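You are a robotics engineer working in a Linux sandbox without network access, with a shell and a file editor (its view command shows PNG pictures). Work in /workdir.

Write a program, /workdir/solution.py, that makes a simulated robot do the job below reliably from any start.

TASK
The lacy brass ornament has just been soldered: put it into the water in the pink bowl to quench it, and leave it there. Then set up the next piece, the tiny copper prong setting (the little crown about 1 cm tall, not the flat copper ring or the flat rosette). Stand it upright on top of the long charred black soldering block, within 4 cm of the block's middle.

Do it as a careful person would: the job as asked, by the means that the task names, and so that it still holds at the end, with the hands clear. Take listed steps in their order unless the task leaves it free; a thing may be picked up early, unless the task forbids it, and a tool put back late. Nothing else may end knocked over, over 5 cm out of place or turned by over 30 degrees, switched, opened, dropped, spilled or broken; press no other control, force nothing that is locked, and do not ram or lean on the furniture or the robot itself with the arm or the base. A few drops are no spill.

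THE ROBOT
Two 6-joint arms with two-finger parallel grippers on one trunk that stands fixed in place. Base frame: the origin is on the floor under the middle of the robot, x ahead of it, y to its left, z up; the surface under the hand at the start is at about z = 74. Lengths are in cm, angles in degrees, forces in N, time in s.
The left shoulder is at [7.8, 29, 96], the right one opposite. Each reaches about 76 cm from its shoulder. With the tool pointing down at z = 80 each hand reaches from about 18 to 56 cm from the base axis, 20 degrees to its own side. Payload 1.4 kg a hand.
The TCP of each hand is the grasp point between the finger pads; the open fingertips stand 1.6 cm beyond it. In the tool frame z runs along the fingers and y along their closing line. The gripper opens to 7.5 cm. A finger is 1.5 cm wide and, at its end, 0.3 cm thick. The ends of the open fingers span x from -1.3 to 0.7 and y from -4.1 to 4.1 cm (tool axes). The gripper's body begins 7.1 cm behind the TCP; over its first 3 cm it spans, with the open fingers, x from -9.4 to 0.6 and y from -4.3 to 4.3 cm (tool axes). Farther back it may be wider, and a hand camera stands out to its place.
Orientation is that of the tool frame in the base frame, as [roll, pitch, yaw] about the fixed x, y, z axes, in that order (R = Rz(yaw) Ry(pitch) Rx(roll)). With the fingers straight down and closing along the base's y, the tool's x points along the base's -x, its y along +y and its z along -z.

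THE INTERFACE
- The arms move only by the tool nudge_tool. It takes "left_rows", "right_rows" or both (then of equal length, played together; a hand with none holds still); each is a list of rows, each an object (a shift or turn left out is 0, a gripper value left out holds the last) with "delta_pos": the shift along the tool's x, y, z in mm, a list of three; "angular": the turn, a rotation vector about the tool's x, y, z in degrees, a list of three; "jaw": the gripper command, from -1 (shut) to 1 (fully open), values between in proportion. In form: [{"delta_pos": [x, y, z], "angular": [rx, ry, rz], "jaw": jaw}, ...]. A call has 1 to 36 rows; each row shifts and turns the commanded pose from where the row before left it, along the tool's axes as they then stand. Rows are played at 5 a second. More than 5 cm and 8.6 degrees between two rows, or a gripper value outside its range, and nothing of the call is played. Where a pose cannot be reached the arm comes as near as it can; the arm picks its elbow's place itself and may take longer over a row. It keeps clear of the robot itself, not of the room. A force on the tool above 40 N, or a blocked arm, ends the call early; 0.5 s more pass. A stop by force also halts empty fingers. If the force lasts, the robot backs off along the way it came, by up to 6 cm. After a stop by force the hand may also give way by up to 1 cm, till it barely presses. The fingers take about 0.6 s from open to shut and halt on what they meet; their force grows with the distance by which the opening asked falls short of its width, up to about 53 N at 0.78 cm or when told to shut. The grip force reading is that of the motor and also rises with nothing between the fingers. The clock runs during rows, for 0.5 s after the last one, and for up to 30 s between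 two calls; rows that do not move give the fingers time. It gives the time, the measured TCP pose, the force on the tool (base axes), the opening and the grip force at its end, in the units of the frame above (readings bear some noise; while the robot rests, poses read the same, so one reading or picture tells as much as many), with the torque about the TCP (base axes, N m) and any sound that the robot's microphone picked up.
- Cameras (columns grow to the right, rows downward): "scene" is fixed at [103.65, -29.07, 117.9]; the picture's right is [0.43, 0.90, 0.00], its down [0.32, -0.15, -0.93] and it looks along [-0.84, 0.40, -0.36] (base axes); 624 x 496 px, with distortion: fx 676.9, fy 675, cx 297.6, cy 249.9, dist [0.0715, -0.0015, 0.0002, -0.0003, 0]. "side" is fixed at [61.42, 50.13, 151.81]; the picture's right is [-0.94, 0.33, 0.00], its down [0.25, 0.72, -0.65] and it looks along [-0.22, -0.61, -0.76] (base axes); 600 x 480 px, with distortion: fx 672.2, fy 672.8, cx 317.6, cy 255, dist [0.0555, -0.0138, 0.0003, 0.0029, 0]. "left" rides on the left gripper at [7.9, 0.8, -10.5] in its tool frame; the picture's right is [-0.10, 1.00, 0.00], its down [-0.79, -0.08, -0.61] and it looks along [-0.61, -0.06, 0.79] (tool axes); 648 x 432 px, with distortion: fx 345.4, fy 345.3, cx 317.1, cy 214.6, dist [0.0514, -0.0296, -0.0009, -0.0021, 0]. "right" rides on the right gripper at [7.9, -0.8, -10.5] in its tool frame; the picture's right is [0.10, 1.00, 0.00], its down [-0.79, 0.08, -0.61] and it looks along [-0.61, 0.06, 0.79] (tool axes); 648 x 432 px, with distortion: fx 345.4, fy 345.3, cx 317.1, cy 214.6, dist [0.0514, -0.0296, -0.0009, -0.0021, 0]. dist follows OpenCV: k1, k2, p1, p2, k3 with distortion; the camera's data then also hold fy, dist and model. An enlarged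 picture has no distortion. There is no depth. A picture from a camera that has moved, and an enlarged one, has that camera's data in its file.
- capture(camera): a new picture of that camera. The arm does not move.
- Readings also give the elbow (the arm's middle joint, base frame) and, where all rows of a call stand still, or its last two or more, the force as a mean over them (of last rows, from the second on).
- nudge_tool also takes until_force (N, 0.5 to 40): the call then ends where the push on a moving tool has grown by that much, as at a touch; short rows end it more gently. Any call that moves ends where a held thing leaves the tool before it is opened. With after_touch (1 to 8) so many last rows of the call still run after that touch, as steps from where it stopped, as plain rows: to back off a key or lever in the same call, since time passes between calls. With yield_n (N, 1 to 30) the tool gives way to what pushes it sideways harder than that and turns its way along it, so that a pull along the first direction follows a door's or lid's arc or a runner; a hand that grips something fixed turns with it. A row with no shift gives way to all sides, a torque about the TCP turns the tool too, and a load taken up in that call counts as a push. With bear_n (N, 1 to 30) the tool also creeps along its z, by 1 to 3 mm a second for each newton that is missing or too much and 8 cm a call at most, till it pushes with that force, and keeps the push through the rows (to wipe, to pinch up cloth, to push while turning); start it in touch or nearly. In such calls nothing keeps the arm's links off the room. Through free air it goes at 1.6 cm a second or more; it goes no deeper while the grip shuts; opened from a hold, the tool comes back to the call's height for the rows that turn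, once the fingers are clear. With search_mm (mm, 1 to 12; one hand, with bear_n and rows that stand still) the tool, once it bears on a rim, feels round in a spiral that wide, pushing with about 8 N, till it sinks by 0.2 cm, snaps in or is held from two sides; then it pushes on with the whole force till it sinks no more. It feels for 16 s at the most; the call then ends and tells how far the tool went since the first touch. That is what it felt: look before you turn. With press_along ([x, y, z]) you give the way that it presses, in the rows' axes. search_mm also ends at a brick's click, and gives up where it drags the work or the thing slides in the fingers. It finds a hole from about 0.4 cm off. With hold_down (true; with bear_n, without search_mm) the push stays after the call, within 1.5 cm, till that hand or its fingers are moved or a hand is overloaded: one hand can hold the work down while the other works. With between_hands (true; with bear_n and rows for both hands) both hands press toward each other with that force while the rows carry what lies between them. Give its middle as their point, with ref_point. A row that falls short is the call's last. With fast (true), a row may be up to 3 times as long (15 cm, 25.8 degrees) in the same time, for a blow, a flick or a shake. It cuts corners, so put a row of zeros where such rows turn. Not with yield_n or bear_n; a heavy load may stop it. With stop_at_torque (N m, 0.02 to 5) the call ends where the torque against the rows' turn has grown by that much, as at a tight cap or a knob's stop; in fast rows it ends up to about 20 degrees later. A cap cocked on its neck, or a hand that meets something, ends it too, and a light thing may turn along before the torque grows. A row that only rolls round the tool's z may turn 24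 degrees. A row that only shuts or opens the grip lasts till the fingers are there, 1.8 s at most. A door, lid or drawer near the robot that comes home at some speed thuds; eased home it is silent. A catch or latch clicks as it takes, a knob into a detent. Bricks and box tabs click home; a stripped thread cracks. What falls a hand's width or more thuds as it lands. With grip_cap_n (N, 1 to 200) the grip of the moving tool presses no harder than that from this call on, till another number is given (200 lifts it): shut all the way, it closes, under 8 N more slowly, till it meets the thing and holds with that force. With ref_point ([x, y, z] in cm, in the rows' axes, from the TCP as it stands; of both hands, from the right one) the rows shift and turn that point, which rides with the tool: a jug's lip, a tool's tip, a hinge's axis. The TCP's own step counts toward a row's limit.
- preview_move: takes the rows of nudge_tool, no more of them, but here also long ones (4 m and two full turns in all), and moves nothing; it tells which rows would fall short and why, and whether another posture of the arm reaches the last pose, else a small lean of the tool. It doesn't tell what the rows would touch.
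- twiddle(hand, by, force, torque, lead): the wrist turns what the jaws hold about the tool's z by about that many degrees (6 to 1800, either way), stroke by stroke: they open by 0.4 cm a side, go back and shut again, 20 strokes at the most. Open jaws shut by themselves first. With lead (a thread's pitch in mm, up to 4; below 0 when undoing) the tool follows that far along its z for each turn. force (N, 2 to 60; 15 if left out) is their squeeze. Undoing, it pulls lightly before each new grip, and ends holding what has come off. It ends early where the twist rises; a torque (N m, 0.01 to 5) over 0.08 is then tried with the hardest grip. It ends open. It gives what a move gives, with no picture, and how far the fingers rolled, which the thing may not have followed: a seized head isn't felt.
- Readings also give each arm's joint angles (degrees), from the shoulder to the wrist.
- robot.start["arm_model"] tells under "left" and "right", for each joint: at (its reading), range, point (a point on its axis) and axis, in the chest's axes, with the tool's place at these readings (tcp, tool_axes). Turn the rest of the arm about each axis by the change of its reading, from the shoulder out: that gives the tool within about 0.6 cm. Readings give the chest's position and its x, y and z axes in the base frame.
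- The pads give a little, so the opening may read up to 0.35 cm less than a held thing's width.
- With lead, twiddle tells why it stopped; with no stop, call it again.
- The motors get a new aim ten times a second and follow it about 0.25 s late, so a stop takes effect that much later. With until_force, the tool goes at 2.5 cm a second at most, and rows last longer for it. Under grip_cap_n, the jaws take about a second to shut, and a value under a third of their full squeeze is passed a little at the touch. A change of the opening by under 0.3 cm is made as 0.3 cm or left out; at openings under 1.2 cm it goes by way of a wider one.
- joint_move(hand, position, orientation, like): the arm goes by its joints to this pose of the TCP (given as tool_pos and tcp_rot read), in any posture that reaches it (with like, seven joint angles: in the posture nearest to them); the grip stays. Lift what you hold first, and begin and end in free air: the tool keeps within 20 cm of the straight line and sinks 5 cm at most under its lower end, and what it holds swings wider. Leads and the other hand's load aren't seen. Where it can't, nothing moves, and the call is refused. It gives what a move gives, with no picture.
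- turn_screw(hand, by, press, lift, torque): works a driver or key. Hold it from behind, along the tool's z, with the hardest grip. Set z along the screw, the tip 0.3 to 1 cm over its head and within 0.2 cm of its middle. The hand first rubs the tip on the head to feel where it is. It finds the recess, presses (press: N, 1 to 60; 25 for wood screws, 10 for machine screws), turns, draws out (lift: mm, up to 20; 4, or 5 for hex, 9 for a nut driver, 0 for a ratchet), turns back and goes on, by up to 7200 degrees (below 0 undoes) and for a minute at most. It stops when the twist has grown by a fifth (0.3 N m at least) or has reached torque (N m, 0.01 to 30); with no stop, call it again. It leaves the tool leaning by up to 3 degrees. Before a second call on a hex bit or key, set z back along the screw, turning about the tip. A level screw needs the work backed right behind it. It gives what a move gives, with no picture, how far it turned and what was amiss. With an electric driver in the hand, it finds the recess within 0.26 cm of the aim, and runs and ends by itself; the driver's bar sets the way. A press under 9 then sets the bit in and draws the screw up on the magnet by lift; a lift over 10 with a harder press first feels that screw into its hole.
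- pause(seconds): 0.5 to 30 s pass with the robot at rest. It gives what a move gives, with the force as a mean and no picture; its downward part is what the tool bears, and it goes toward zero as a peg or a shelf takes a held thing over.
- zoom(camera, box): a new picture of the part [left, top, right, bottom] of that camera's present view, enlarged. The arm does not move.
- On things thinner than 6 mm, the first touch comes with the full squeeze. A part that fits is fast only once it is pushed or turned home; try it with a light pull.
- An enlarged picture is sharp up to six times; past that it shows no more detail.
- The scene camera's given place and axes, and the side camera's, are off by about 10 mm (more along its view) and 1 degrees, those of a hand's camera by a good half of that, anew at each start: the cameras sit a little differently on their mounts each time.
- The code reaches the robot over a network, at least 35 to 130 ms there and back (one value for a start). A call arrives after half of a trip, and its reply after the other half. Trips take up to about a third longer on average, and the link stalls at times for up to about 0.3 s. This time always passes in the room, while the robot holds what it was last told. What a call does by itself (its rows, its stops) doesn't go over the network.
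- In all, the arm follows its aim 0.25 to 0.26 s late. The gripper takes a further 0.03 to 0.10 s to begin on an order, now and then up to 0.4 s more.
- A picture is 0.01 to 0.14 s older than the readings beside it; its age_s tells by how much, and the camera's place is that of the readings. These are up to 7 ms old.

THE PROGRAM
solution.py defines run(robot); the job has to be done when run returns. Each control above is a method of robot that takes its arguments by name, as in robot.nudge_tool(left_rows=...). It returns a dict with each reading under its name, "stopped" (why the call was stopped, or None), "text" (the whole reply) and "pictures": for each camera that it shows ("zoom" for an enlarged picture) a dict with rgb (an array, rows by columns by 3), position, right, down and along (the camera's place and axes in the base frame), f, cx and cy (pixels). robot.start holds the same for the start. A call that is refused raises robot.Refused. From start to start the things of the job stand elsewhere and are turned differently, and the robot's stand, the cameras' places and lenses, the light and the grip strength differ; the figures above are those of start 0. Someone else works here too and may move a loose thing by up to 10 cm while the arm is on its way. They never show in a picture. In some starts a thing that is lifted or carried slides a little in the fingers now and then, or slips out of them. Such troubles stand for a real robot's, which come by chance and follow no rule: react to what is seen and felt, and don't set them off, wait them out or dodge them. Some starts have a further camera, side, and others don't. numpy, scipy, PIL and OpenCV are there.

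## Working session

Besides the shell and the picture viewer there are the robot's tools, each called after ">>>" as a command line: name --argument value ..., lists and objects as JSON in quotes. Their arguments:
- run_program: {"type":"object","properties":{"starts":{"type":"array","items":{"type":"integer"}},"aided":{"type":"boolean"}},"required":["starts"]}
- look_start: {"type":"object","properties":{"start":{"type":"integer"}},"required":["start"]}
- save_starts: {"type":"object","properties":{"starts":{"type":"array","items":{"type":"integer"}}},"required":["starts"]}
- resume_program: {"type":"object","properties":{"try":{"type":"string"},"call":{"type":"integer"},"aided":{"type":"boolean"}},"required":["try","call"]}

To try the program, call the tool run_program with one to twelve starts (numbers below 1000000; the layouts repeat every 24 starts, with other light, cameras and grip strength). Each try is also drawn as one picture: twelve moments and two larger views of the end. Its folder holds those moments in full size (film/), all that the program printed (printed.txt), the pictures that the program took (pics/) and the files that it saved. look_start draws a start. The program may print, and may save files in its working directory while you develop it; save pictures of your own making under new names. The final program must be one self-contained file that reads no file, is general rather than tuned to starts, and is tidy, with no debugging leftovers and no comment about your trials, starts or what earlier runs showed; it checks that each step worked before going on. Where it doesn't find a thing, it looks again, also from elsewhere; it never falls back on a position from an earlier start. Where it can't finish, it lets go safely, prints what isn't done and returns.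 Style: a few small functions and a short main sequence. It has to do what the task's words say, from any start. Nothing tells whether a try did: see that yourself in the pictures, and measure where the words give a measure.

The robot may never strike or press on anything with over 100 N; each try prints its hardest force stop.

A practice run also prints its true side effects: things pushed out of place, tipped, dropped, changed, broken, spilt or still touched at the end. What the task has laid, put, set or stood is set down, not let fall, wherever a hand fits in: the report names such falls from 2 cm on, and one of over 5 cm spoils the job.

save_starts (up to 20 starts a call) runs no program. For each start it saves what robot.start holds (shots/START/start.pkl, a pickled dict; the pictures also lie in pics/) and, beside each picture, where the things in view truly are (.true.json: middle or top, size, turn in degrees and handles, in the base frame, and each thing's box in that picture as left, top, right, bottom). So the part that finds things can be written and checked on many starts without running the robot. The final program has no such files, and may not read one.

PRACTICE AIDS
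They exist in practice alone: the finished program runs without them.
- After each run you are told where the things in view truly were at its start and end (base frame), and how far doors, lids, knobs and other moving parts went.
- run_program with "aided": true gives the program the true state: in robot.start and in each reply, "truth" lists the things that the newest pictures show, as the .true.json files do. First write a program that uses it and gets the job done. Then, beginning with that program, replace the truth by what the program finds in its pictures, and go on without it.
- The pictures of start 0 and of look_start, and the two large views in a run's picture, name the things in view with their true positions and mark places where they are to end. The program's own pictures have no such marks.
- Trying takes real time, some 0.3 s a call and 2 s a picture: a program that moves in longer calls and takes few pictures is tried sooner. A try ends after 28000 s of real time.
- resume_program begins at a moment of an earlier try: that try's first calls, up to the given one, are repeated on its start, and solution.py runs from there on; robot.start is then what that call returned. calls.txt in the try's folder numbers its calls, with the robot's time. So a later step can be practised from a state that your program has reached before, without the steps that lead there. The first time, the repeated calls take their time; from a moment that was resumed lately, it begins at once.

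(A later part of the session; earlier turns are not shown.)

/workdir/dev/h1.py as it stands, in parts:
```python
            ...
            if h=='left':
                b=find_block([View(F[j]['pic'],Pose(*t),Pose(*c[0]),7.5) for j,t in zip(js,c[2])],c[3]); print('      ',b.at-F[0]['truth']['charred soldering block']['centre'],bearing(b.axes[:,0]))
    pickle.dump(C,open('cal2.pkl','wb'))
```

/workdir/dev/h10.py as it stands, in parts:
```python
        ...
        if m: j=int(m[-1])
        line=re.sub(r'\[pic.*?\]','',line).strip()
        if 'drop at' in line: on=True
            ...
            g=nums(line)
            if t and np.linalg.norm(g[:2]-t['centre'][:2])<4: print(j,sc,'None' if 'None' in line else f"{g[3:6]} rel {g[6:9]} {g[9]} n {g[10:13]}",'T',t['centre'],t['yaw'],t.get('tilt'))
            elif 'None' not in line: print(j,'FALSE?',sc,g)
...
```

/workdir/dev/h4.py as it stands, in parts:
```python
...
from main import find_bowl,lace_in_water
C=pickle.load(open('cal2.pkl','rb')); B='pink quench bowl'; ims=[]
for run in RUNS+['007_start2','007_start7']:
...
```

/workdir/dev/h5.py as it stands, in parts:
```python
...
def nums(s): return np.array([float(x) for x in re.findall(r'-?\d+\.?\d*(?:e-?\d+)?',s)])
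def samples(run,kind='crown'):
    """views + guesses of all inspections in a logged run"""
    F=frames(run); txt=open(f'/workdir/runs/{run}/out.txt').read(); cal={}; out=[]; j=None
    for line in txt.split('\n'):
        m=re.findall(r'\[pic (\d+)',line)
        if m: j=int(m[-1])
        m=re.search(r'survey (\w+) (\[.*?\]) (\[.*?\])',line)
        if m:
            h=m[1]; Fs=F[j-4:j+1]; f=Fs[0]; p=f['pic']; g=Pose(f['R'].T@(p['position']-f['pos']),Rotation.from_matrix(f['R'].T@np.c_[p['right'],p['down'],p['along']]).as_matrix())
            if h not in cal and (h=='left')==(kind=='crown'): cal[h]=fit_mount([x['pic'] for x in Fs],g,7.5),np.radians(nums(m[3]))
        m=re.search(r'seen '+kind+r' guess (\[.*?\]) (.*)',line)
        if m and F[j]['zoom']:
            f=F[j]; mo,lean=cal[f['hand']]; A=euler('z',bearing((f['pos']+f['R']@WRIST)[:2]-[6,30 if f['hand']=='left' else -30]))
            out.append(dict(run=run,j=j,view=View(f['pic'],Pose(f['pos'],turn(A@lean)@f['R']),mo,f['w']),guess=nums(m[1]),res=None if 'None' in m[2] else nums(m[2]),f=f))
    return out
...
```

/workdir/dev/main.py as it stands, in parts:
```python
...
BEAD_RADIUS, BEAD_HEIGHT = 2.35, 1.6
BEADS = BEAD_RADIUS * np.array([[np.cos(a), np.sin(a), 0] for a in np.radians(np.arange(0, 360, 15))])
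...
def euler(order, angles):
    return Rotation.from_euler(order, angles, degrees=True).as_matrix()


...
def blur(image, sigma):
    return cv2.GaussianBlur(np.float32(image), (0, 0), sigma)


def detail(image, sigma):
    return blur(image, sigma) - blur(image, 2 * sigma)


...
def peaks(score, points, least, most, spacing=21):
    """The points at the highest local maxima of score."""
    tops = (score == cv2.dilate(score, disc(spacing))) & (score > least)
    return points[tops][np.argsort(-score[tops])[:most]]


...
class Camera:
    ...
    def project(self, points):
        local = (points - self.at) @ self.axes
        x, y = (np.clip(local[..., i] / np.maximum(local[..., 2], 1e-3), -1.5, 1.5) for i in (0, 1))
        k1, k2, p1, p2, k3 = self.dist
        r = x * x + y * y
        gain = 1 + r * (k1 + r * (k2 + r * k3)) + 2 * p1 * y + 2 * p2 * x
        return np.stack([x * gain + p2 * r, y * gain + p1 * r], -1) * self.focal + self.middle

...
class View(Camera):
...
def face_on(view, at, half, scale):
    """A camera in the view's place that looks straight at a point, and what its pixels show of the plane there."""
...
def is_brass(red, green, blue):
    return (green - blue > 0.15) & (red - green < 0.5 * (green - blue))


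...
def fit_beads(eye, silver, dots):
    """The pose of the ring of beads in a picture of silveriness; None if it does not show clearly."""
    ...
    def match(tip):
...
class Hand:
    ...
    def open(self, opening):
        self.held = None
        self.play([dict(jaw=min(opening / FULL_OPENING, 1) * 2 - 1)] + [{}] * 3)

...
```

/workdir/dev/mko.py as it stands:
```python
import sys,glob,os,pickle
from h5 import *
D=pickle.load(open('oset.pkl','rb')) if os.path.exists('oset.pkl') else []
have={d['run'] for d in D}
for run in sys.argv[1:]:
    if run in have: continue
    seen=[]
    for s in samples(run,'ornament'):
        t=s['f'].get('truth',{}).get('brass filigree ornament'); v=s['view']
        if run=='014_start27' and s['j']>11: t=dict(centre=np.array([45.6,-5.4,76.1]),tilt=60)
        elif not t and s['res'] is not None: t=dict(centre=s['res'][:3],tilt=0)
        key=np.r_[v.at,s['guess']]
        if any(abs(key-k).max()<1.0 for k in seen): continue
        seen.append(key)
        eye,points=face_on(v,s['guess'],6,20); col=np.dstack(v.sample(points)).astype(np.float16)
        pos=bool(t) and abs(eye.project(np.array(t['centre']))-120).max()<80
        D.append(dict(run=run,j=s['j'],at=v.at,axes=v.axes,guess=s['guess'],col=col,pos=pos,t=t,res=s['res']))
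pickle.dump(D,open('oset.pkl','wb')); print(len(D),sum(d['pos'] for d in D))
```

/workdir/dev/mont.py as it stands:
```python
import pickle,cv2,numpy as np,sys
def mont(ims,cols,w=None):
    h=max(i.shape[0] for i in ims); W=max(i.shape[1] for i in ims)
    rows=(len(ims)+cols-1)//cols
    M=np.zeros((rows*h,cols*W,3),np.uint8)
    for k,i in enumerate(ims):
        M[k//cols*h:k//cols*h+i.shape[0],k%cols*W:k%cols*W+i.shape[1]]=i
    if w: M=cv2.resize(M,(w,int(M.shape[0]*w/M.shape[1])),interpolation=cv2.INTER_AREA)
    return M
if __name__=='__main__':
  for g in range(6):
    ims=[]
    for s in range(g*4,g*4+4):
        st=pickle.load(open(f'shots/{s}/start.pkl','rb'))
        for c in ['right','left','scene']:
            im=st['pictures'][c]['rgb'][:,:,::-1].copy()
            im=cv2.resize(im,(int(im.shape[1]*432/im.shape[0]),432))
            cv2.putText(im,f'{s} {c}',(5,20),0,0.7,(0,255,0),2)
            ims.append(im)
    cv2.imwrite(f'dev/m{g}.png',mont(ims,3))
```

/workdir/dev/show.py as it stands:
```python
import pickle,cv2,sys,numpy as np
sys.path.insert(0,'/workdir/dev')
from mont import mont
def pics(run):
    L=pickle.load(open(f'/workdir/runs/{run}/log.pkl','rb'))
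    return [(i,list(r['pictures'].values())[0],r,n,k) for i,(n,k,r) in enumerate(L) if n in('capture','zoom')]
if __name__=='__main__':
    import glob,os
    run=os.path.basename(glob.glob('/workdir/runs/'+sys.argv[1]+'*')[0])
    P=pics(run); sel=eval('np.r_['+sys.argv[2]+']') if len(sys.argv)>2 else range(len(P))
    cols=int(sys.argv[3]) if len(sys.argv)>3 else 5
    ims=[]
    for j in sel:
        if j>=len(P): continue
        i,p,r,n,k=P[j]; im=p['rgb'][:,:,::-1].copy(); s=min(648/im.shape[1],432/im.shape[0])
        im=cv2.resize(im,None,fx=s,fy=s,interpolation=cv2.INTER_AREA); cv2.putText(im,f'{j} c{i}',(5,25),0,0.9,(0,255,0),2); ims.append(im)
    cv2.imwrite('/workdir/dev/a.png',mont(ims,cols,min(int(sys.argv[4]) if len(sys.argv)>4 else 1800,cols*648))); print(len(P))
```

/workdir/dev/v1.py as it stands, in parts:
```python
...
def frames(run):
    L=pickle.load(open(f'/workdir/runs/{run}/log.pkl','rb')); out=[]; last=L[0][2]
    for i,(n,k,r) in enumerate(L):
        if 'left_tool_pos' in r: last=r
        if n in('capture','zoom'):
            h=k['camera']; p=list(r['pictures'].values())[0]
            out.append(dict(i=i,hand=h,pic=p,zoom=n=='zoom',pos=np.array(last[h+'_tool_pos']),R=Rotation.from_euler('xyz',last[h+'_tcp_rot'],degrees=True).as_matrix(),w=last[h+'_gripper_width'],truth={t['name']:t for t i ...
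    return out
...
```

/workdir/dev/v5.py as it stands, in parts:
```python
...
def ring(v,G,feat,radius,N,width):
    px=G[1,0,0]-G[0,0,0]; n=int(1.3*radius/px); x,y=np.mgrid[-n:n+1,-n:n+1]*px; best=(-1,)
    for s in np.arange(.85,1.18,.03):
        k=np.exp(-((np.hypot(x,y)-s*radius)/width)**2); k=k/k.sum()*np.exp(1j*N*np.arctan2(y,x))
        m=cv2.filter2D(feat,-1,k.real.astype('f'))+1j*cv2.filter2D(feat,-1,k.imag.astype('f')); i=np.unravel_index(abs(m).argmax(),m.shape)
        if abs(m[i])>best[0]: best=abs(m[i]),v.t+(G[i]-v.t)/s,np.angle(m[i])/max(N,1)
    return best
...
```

```bash
cd /workdir; cat > dev/h14.py <<'E'
import sys,re
from h5 import *
for run in sys.argv[1:]:
    F=frames(run); print('==',run); on=False
    for line in open(f'/workdir/runs/{run}/out.txt'):
        m=re.findall(r'\[pic (\d+)',line)
        if m: j=int(m[-1])
        line=re.sub(r'\[pic.*?\]','',line).strip()
        if 'drop at' in line or 'slipped' in line: on=True
        if not on: continue
        if line.startswith('seen orn'):
            T=F[j].get('truth',{}); t=T.get('brass filigree ornament'); b=T.get('pink quench bowl'); k=T.get('charred soldering block')
            g=nums(line)
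            if t and np.linalg.norm(g[:2]-t['centre'][:2])<5: print(j,'None' if 'None' in line else f"{g[3:6]} rel {g[6:9]} {g[9]} n {g[10:13]}",'T',t['centre'],t.get('tilt'),'bowl',b and b['centre'][:2],'blk',k and k['yaw'])
        elif re.match('choose|grip|!|STOP|lower|survey|block',line): print('   ',re.sub(' +',' ',line)[:170])
E
cd dev; python3 h14.py 016_start27 016_start2
```

```text
== 016_start27
    ! drop at [44.7 -3.7 82.98] 0.33642141880573845
    ! dropped on purpose
    survey right [ 8.18 -0.78 -10.77] [ 0.47 2.38 -1.15] 1497 bowl 1.3659042 [53.63 -7.16 80.09]
    block 1.0097399 [38.52 6.97 77.38] 100.50000000000001
19 [45.08 -3.79 76.53] rel [ 11.2    6.54 -19.52] -76.0 n [0.85 0.14 0.51] T [45.4, -5.4, 76.1] 60 bowl [54.0, -8.0] blk -90.0
    choose [ 71.11 340. 15. ] 103.0 crowding 0.73
20 [44.82 -3.75 76.68] rel [ 0.59  0.36 -6.37] -83.0 n [0.87 0.14 0.46] T [45.4, -5.4, 76.1] 60 bowl [54.0, -8.0] blk -90.0
21 [44.98 -3.92 76.73] rel [ 0.29  0.13 -4.02] -84.0 n [0.86 0.14 0.5 ] T [45.4, -5.4, 76.1] 60 bowl [54.0, -8.0] blk -90.0
22 [45.   -3.88 76.76] rel [ 0.17  0.72 -1.9 ] -81.0 n [0.86 0.14 0.5 ] T [45.4, -5.4, 76.1] 60 bowl [54.0, -8.0] blk -90.0
    lower [78.67 78.3 78.22 78.2 77.99 77.8 77.52 77.49 77.45 77.42 77.4 77.37 77.33 77.31 77.28 77.27 77.25 77.23 77.21 77.19 77.18 77.16 77.14 77.13 77.11] err [ 0.3 -0.06 
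23 [44.92 -3.8  76.32] rel [-0.13  0.79 -0.79] -77.0 n [0.86 0.14 0.48] T [45.4, -5.4, 76.1] 61 bowl [54.0, -8.0] blk -89.0
    lower [77.47 77.46 77.43 77.39 77.36 77.33 77.31 77.27 77.24 77.21 77.17 77.17] err [0.33 0.1 0.68]
24 [44.61 -3.51 76.46] rel [-0.2   0.81 -0.79] -75.0 n [0.85 0.11 0.51] T [45.4, -5.4, 76.1] 60 bowl [54.0, -8.0] blk -89.0
    lower [77.48 77.35 77.33 77.31 77.27 77.24 77.21 77.16 77.16 77.12 77.09 77.06 77.01 76.99 76.96 76.94 76.88 76.87 76.87 76.85 76.82 76.83 76.7 ] err [-0.81 -0.2 -0. ]
25 [44.82 -3.74 75.84] rel [ 1.48  0.69 -0.86] -81.0 n [ 0.73 -0.1   0.68] T [45.3, -5.5, 76.0] 46 bowl [54.0, -8.0] blk -101.0
    lower [77.08 77.04 77.04 76.99 76.96 76.91 76.88 76.85 76.77 76.74 76.68 76.63] err [ 0.66 -0.3 0.64]
26 [45.65 -3.72 76.17] rel [-0.14  0.88 -0.57] -78.0 n [ 0.93 -0.05  0.36] T [45.9, -5.3, 76.2] 67 bowl [54.2, -8.1] blk -86.0
    grip 3.32
    ! the fingers missed the ornament
    survey right [ 8.17 -0.78 -10.78] [ 0.57 2.38 -1.34] 1458 bowl 1.4397196 [55.39 -9.21 80.15]
    block 1.0274668 [36.89 5.71 77.38] 117.0
33 [46.77 -4.93 76.58] rel [ 12.85   5.47 -19.71] -74.0 n [0.93 0.33 0.15] T [47.3, -6.5, 76.1] 82 bowl [55.8, -9.9] blk -74.0
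    choose [81.42 0. 45. ] 104.2 crowding 0.53
34 [48.15 -4.46 77.48] rel [ 3.3   1.02 -5.85] -43.0 n [-0.94 -0.31 -0.18] T [47.3, -6.5, 76.1] 82 bowl [55.8, -9.9] blk -74.0
35 [48.43 -4.6  77.4 ] rel [ 0.54 -0.77 -3.71] -64.0 n [-0.93 -0.33 -0.17] T [47.3, -6.5, 76.1] 82 bowl [55.8, -9.9] blk -74.0
36 [48.07 -4.46 77.1 ] rel [-1.19 -1.48 -3.74] -94.0 n [-0.92 -0.36 -0.15] T [47.3, -6.5, 76.1] 82 bowl [57.3, -9.8] blk -74.0
    lower [76.03] err [-1.7 -2.22 -1.33]
37 None T [48.4, -7.2, 74.9] 0 bowl [57.6, -9.8] blk -88.0
    lower [78.97 79.15 79.27 79.25 78.99 78.53 78.22 77.73 77.35] err [0.01 0.12 0. ]
38 [51.58 -5.4  75.01] rel [ 2.79 -2.5  -2.34] -251.0 n [0.42 0.01 0.91] T [48.5, -7.0, 74.9] 0 bowl [57.6, -9.8] blk -90.0
    lower [77. 76.98 76.8 76.3 76.12 76.08 76.04 75.97] err [0.44 0.05 0.82]
39 None T [51.2, -9.1, 74.9] 0 bowl [60.6, -10.1] blk -90.0
    lower [76.81 76.85 76.97 76.83 76.68 76.65 76.45 76.29 76.22 76.17 76.12] err [0.72 0.34 1. ]
40 None T [51.1, -9.6, 74.9] 0 bowl [60.6, -10.1] blk -89.0
    ! the fingers do not get to the ornament
    survey right [ 8.16 -0.78 -10.75] [ 0.51 2.33 -1.14] 1825 bowl 1.3633162 [59.45 -9.24 80.67]
    block 1.1042072 [38.76 6.07 77.39] 100.50000000000001
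47 [51.02 -7.91 75.11] rel [ 17.06   2.47 -21.2 ] -103.0 n [ 0.   -0.01  1.  ] T [51.0, -9.6, 74.9] 0 bowl [60.6, -10.1] blk -89.0
    choose [ 37.73 352. 40. ] 46.7 crowding 0.18
48 [50.86 -8.09 75.64] rel [ 2.06  0.11 -6.96] -109.0 n [0.01 0.01 1.  ] T [51.0, -9.6, 74.9] 0 bowl [60.6, -10.1] blk -89.0
49 [51.01 -8.3  75.67] rel [ 0.26  0.45 -3.7 ] -113.0 n [0.   0.01 1.  ] T [51.0, -9.6, 74.9] 0 bowl [60.6, -10.1] blk -89.0
50 [50.95 -8.25 75.62] rel [-0.08  0.77 -2.29] -111.0 n [0.01 0.01 1.  ] T [51.0, -9.6, 74.9] 0 bowl [60.6, -10.1] blk -89.0
    lower [77.91 77.51 77.26 76.79 76.31 75.9 ] err [ 0.07 -0.04 0.03]
51 None T [51.0, -9.6, 74.9] 0 bowl [60.6, -10.1] blk -89.0
    grip 6.08
    choose [15.3 21.23 25. ] 23.9 crowding 0.22
    choose [10.3 20.42 30. ] 50.3 crowding 1.0
    lower [77.28 77.02 76.69 76.45 76.37 76.29 76.17 76.15] err [0.94 0.34 3.26]
    survey right [ 8.17 -0.78 -10.77] [ 0.56 2.39 -1.52] 1785 bowl 1.3782169 [59.96 -9.36 80.15]
    block 1.1196122 [38.7 6.08 77.37] 100.50000000000001
== 016_start2
    ! drop at [49.41 -3.26 83.03] 0.3635751240543832
    ! dropped on purpose
    survey right [ 8.04 -0.66 -10.04] [-1.84 5.85 1.03] 1736 bowl 1.2769455 [57.98 -6.29 80.71]
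    block 1.0005751 [43.2 8.35 77.4 ] 100.50000000000001
18 [49.86 -2.78 76.92] rel [ 16.12   7.42 -19.53] -189.0 n [ 0.98 -0.16  0.14] T [50.3, -5.2, 76.2] 83 bowl [59.0, -8.0] blk -90.0
    choose [ 37.89 348. 45. ] 55.7 crowding 0.39
19 [51.26 -3.03 77.96] rel [ 3.31 -0.64 -4.95] -27.0 n [-0.99  0.13 -0.1 ] T [50.3, -5.2, 76.2] 83 bowl [59.0, -8.0] blk -90.0
20 [51.41 -3.33 78.08] rel [-0.1  -1.24 -3.86] -131.0 n [-0.97  0.18 -0.17] T [50.3, -5.2, 76.2] 83 bowl [59.0, -8.0] blk -90.0
21 [51.32 -3.24 77.8 ] rel [-0.96 -1.09 -3.35] -162.0 n [-0.96  0.18 -0.21] T [50.3, -5.2, 76.2] 83 bowl [60.1, -8.1] blk -90.0
    lower [78.75 79.06 79.16 79.13 78.68 78.52 78.28 78.01] err [ 0.05 0.13 -0.04]
22 None T [50.4, -5.2, 74.9] 0 bowl [60.2, -8.1] blk -102.0
    grip 3.82
    STOP stopped in row 3 (right hand): the held thing left the tool; the commanded pose is now the measured one
    ! the ornament slipped out of the fingers
    survey right [ 8.05 -0.66 -10.07] [-1.75 5.67 1.08] 1697 bowl 1.2421274 [59.09 -6.13 80.7 ]
    block 1.0012165 [44.99 8.63 77.39] 88.5
30 [50.39 -1.84 76.92] rel [ 16.7    8.24 -19.35] -267.0 n [ 0.    0.02 -1.  ] T [50.6, -4.3, 74.9] 0 bowl [60.2, -8.1] blk -102.0
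    choose [ 26.79 332. 20. ] 31.5 crowding 0.04
31 [50.55 -1.99 75.73] rel [ 1.18  0.07 -7.46] -49.0 n [-0.   -0.01  1.  ] T [50.6, -4.3, 74.9] 0 bowl [60.2, -8.1] blk -102.0
32 [50.54 -2.01 75.76] rel [ 0.36  0.04 -3.96] -21.0 n [-0.   -0.01  1.  ] T [50.6, -4.3, 74.9] 0 bowl [60.2, -8.1] blk -102.0
33 [50.6  -2.01 75.76] rel [-0.15 -0.26 -2.06] 9.0 n [-0.  0.  1.] T [50.6, -4.3, 74.9] 0 bowl [60.2, -8.1] blk -102.0
    lower [77.81 77.48 76.85 76.56 76.43 76.39 76.36 76.31 76.24 76.23 76.19 76.16 76.15 76.12 76.12 76.11 76.11 76.12 76.1 ] err [ 0.09 -0.03 0.1 ]
34 [50.62 -1.91 76.14] rel [-0.3  -0.29  0.04] 4.0 n [-0.2  -0.2   0.96] T [50.7, -4.3, 75.4] 16 bowl [60.2, -8.1] blk -102.0
    grip 5.87
    choose [10. 24.21 25. ] 10.0 crowding 0.0
    lower [78.09 77.82 77.47 77.01 76.63 76.63 76.6 76.6 76.55] err [0.59 0.29 3.7 ]
    survey right [ 8.05 -0.66 -10.06] [-1.87 5.89 1.25] 1715 bowl 1.2878989 [59.1 -6.12 80.7 ]
    block 1.0427234 [44.83 8.36 77.38] 88.5
```

```bash
cd /workdir/dev; python3 show.py 016_start27 19:27,33:37 4 1800; cp a.png b.png; python3 show.py 016_start2 18:23,30,31,34 4 1800; python3 -c "
import cv2,numpy as np
cv2.imwrite('a.png',np.vstack([cv2.imread('b.png'),cv2.imread('a.png')]))"; python3 h14.py 016_start13 016_start10 016_start16 016_start12 | grep -vE "survey|block"
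```

```text
63
63
== 016_start13
    ! drop at [41.82 -5.72 82.96] 0.4904058084993061
    ! dropped on purpose
18 [40.38 -5.23 78.9 ] rel [  6.68   4.99 -17.29] -78.0 n [-0.82  0.3   0.49] T [40.4, -5.9, 79.2] 61 bowl [49.0, -8.0] blk -90.0
    choose [ 34.52 340. 35. ] 37.3 crowding 0.0
19 [40.65 -5.15 78.83] rel [ 1.75  0.14 -6.55] -79.0 n [-0.82  0.26  0.51] T [40.4, -5.9, 79.2] 61 bowl [49.0, -8.0] blk -90.0
20 [40.72 -5.31 78.94] rel [ 0.56  0.44 -3.49] -80.0 n [-0.81  0.31  0.5 ] T [40.4, -5.9, 79.2] 61 bowl [49.0, -8.0] blk -90.0
21 [40.64 -5.36 78.89] rel [ 0.16  0.83 -1.91] -82.0 n [-0.82  0.29  0.49] T [40.4, -5.9, 79.2] 61 bowl [49.0, -8.0] blk -90.0
    lower [80.8 80.61 80.23 79.76 79.37 79.17] err [0.03 0.02 0.03]
22 [40.53 -5.28 78.92] rel [ 0.12  0.79 -0.25] -84.0 n [-0.82  0.33  0.46] T [40.4, -5.9, 79.2] 61 bowl [49.0, -8.0] blk -90.0
    grip 6.57
    choose [ 17.54 -47.99 -10. ] 21.3 crowding 0.0
    lower [79.63 79.43 78.82 78.41 78.04 77.48 77.18 76.83 76.64 76.43 76.38 76.35 76.31] err [0.25 0.26 3.39]
== 016_start10
    ! drop at [40.05 -5.21 82.87] 0.35614815315817416
    ! dropped on purpose
18 [39.66 -4.94 79.35] rel [  5.94   5.38 -16.96] -92.0 n [-0.57  0.14  0.81] T [39.7, -5.6, 79.4] 36 bowl [49.0, -8.0] blk -90.0
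    choose [ 26.76 348. 10. ] 29.2 crowding 0.0
19 [39.71 -4.73 79.47] rel [ 0.93  0.86 -6.38] -93.0 n [-0.58  0.18  0.8 ] T [39.7, -5.6, 79.4] 36 bowl [49.0, -8.0] blk -90.0
20 [39.65 -4.78 79.55] rel [ 0.07  0.6  -3.69] -94.0 n [-0.6   0.26  0.75] T [39.7, -5.6, 79.4] 36 bowl [49.0, -8.0] blk -90.0
21 [39.72 -4.91 79.6 ] rel [ 0.21  0.73 -1.74] -96.0 n [-0.65  0.26  0.72] T [39.7, -5.6, 79.4] 36 bowl [49.0, -8.0] blk -90.0
    lower [81.34 81.2 80.74 80.4 79.97 79.74] err [-0.08 -0.03 -0.11]
22 [39.79 -4.97 79.48] rel [ 0.31  0.74 -0.25] -98.0 n [-0.63  0.2   0.75] T [39.7, -5.6, 79.4] 36 bowl [49.0, -8.0] blk -90.0
    grip 4.86
    choose [ 21.08 -47.99 -10. ] 24.8 crowding 0.0
    lower [78.93 78.81 78.45 78.22 77.63 77.24 76.78 76.52 76.3 76.29 76.22 76.21] err [0.05 0.09 3.31]
== 016_start16
    ! drop at [47.26 -5.28 82.8 ] 0.49687640762145624
    ! dropped on purpose
19 [49.18 -0.44 76.69] rel [ 15.21  10.06 -19.66] -54.0 n [-0.49  0.86  0.13] T [49.7, -0.1, 76.2] 83 bowl [54.0, -8.0] blk -90.0
    choose [ 57.42 136. -25. ] 62.5 crowding 0.0
20 [49.52  0.59 77.44] rel [ 0.8  -0.   -5.27] -55.0 n [-0.48  0.87  0.11] T [49.7, -0.1, 76.2] 83 bowl [54.0, -8.0] blk -90.0
21 [49.57  0.47 77.58] rel [-0.04 -0.61 -3.61] -51.0 n [-0.47  0.87  0.14] T [49.7, -0.1, 76.2] 83 bowl [54.0, -8.0] blk -90.0
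22 [49.66  0.49 77.43] rel [-0.2  -0.22 -1.77] -52.0 n [-0.48  0.87  0.12] T [49.7, -0.1, 76.2] 83 bowl [54.0, -8.0] blk -90.0
    lower [79.2 79.6 79.45 79.38 79.03 78.48 78.32 77.57] err [-0.07 -0.05 -0.11]
23 [49.62  0.45 77.43] rel [-0.39 -0.43 -0.14] -53.0 n [-0.47  0.88  0.08] T [49.7, -0.1, 76.2] 83 bowl [54.0, -8.0] blk -90.0
    grip 4.86
    choose [25.33 24.44 35. ] 25.3 crowding 0.0
    lower [80.27 79.64 79.2 78.85 78.51 78.19 77.9 77.47 77.03 76.92 76.88 76.88 76.84] err [0.84 0.34 3.9 ]
== 016_start12
    ! drop at [46.42 -9.87 83.02] 0.4598246268287902
    ! dropped on purpose
18 [45.31 -8.9  78.85] rel [ 11.68   1.36 -17.41] -119.0 n [-0.75  0.36  0.56] T [45.2, -10.1, 78.9] 57 bowl [54.0, -13.0] blk -90.0
    choose [ 35.25 336. 30. ] 37.9 crowding 0.0
19 [45.27 -9.17 78.94] rel [ 1.49 -0.2  -6.62] -117.0 n [-0.74  0.37  0.56] T [45.2, -10.1, 78.9] 57 bowl [54.0, -13.0] blk -90.0
20 [45.3  -9.28 79.01] rel [ 0.26  0.54 -3.63] -119.0 n [-0.73  0.43  0.53] T [45.2, -10.1, 78.9] 57 bowl [54.0, -13.0] blk -90.0
21 [45.33 -9.22 79.02] rel [ 0.42  0.73 -2.01] -122.0 n [-0.74  0.41  0.54] T [45.2, -10.1, 78.9] 57 bowl [54.0, -13.0] blk -90.0
    lower [81.03 80.66 80.31 79.92 79.5 79.23] err [-0.02 -0.09 -0.04]
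22 [45.31 -9.23 79.03] rel [ 0.33  0.81 -0.19] -125.0 n [-0.71  0.47  0.51] T [45.2, -10.1, 78.9] 57 bowl [54.0, -13.0] blk -90.0
    grip 6.04
    choose [38.67 19.75 10. ] 38.7 crowding 0.0
    STOP stopped in row 1 (right hand): the held thing left the tool; the commanded pose is now the measured one
```

View /workdir/dev/a.png

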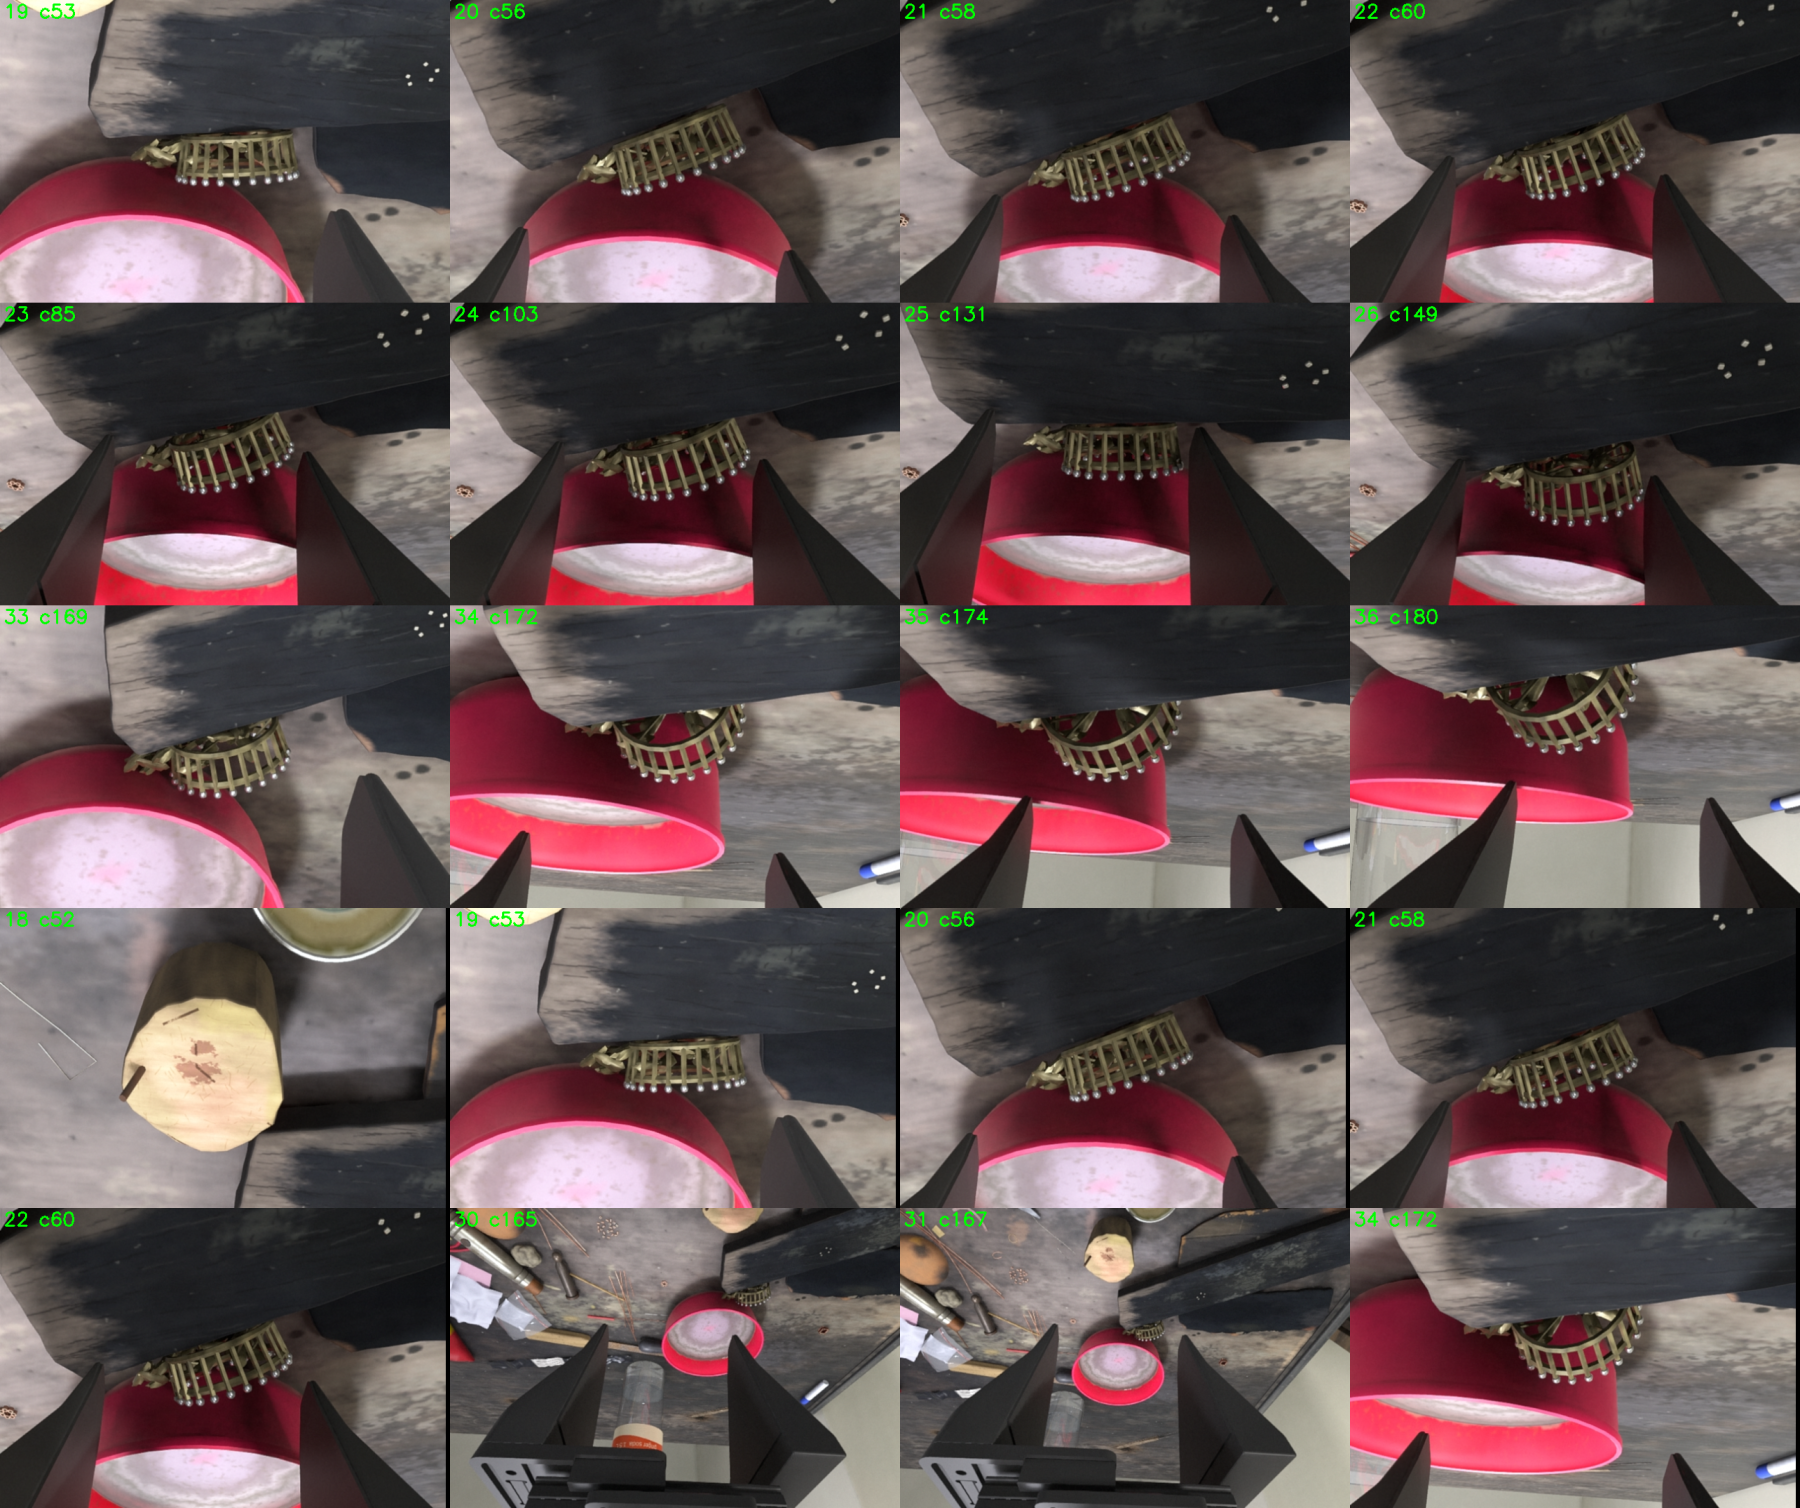

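```bash
cd /workdir/dev; python3 mko.py 016_start{27,2,13,10,16,12}; cat > osign.py <<'E'
import pickle,sys,io,contextlib,re
import main
from main import *
np.set_printoptions(precision=2,suppress=True,linewidth=200)
D=pickle.load(open('oset.pkl','rb'))
out=[]
for i,d in enumerate(D):
    if not d['pos'] or i<331 and (d['t'].get('tilt',0)<15 and np.linalg.norm(d['at']-d['guess'])<22 or d['t'].get('tilt',0)>15 and i%2): continue
    c=d['col'].astype(np.float32); red,green,blue,free=c.transpose(2,0,1); free=np.uint8(free)
    class V: at,axes=d['at'],d['axes']
    eye,points=face_on(V,d['guess'],6,20)
    silver, brass = detail(1.5 * blue - 0.8 * green, 1.5) * free, is_brass(red, green, blue) * free
    with contextlib.redirect_stdout(io.StringIO()): ring = fit_beads(eye, silver, peaks(silver * (blur(brass, 6) > 0.1), points, 0.04, 32, 5))
    if ring: out.append((i,eye.at,eye.axes,ring.at,ring.axes))
pickle.dump(out,open('rings.pkl','wb')); print(len(out))
E
python3 osign.py; cat > osign2.py <<'E'
import pickle
from main import *
np.set_printoptions(precision=2,suppress=True,linewidth=200)
D=pickle.load(open('oset.pkl','rb'))
for i,ea,ex,at,axes in pickle.load(open('rings.pkl','rb')):
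    d=D[i]; c=d['col'].astype(np.float32); red,green,blue,free=c.transpose(2,0,1); free=np.uint8(free)
    class V: at,axes=d['at'],d['axes']
    eye,points=face_on(V,d['guess'],6,20); brass=is_brass(red, green, blue) * free
    def cage(normal):
        corners = np.vstack([at + 1.1 * BEADS @ axes.T - depth * normal for depth in (0, BEAD_HEIGHT)])
        return cv2.fillConvexPoly(np.zeros_like(brass), cv2.convexHull(np.int32(eye.project(corners))), 1)
    n=axes[:,2]; t=d['t'].get('tilt',0)
    if t<75: n=n*np.sign(n[2])
    elif d['run'] in('016_start27','016_start2'): n=n*np.sign(n[0])
    else: n=-n*np.sign(n[0])
    def wall(normal):
        P=np.vstack([at+r*BEADS@(axes@euler('z',a)).T-h*normal for r,h in((.93,.35),(.9,1.5)) for a in (0,5,10)])
        u=eye.project(P); return map_coordinates(np.float32(brass),u[:,::-1].T,order=1).mean()
    e=[int(((cage(n)*1.-cage(-n))*(brass-k)).sum()) for k in (0.4,0.15,0)]
    w=wall(n)-wall(-n)
    if min(e)<250 or w<0.12: print(i,d['run'][1:3]+'s'+d['run'][9:],d['j'],t,e,round(w,2),'view',round(-n@eye.axes[:,2],2))
E
python3 osign2.py
```

```text
411 296
135
33 07s7 7 0 [659, 400, 246] 0.53 view 0.94
79 09s4 6 0 [155, -87, -233] 0.48 view 0.9
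84 09s4 17 0 [67, -182, -332] 0.45 view 0.92
218 10s9 26 53 [375, 171, 49] 0.38 view 0.97
220 10s9 29 53 [474, 215, 60] 0.29 view 0.96
238 11s13 19 96 [677, 373, 191] 0.19 view 0.79
240 11s13 21 96 [638, 239, 0] 0.0 view 0.89
242 11s13 64 96 [925, 346, 0] 0.02 view 0.92
250 11s16 20 64 [733, 228, -75] 0.5 view 0.99
252 11s16 22 64 [911, 300, -66] 0.52 view 0.98
260 11s9 19 57 [702, 252, -18] 0.49 view 0.98
262 11s9 21 57 [980, 401, 54] 0.44 view 0.98
311 14s28 6 0 [88, -152, -297] 0.46 view 0.91
326 14s31 6 0 [588, 329, 174] 0.54 view 0.94
344 16s27 34 82 [-675, -440, -299] 0.03 view -0.74
345 16s27 35 82 [-377, -57, 134] 0.19 view -0.78
346 16s27 36 82 [-858, -485, -262] 0.12 view -0.77
348 16s27 38 0 [124, 46, 0] 0.04 view -0.19
354 16s27 51 0 [-198, -71, 5] 0.15 view 0.25
361 16s2 19 83 [-410, -93, 97] 0.17 view -0.83
362 16s2 20 83 [-525, -113, 133] 0.13 view -0.82
363 16s2 21 83 [-622, -149, 134] 0.11 view -0.84
366 16s2 31 0 [45, -166, -294] 0.26 view 0.74
367 16s2 32 0 [194, -48, -195] 0.28 view 0.71
368 16s2 33 0 [272, 72, -47] 0.25 view 0.66
376 16s13 19 61 [653, 197, -75] 0.48 view 0.99
377 16s13 20 61 [801, 193, -172] 0.63 view 1.0
378 16s13 21 61 [867, 190, -216] 0.62 view 1.0
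379 16s13 22 61 [892, 182, -243] 0.4 view 0.99
385 16s10 18 36 [646, 393, 241] 0.44 view 0.94
386 16s10 19 36 [702, 252, -17] 0.5 view 0.99
387 16s10 20 36 [867, 344, 30] 0.36 view 0.98
388 16s10 21 36 [920, 353, 14] 0.29 view 0.98
389 16s10 22 36 [865, 237, -139] 0.38 view 0.99
396 16s16 19 83 [551, 507, 481] 0.09 view -0.22
407 16s12 19 57 [659, 181, -106] 0.46 view 0.99
408 16s12 20 57 [844, 266, -80] 0.55 view 0.99
409 16s12 21 57 [984, 362, -11] 0.48 view 0.98
410 16s12 22 57 [1118, 466, 75] 0.35 view 0.96
```

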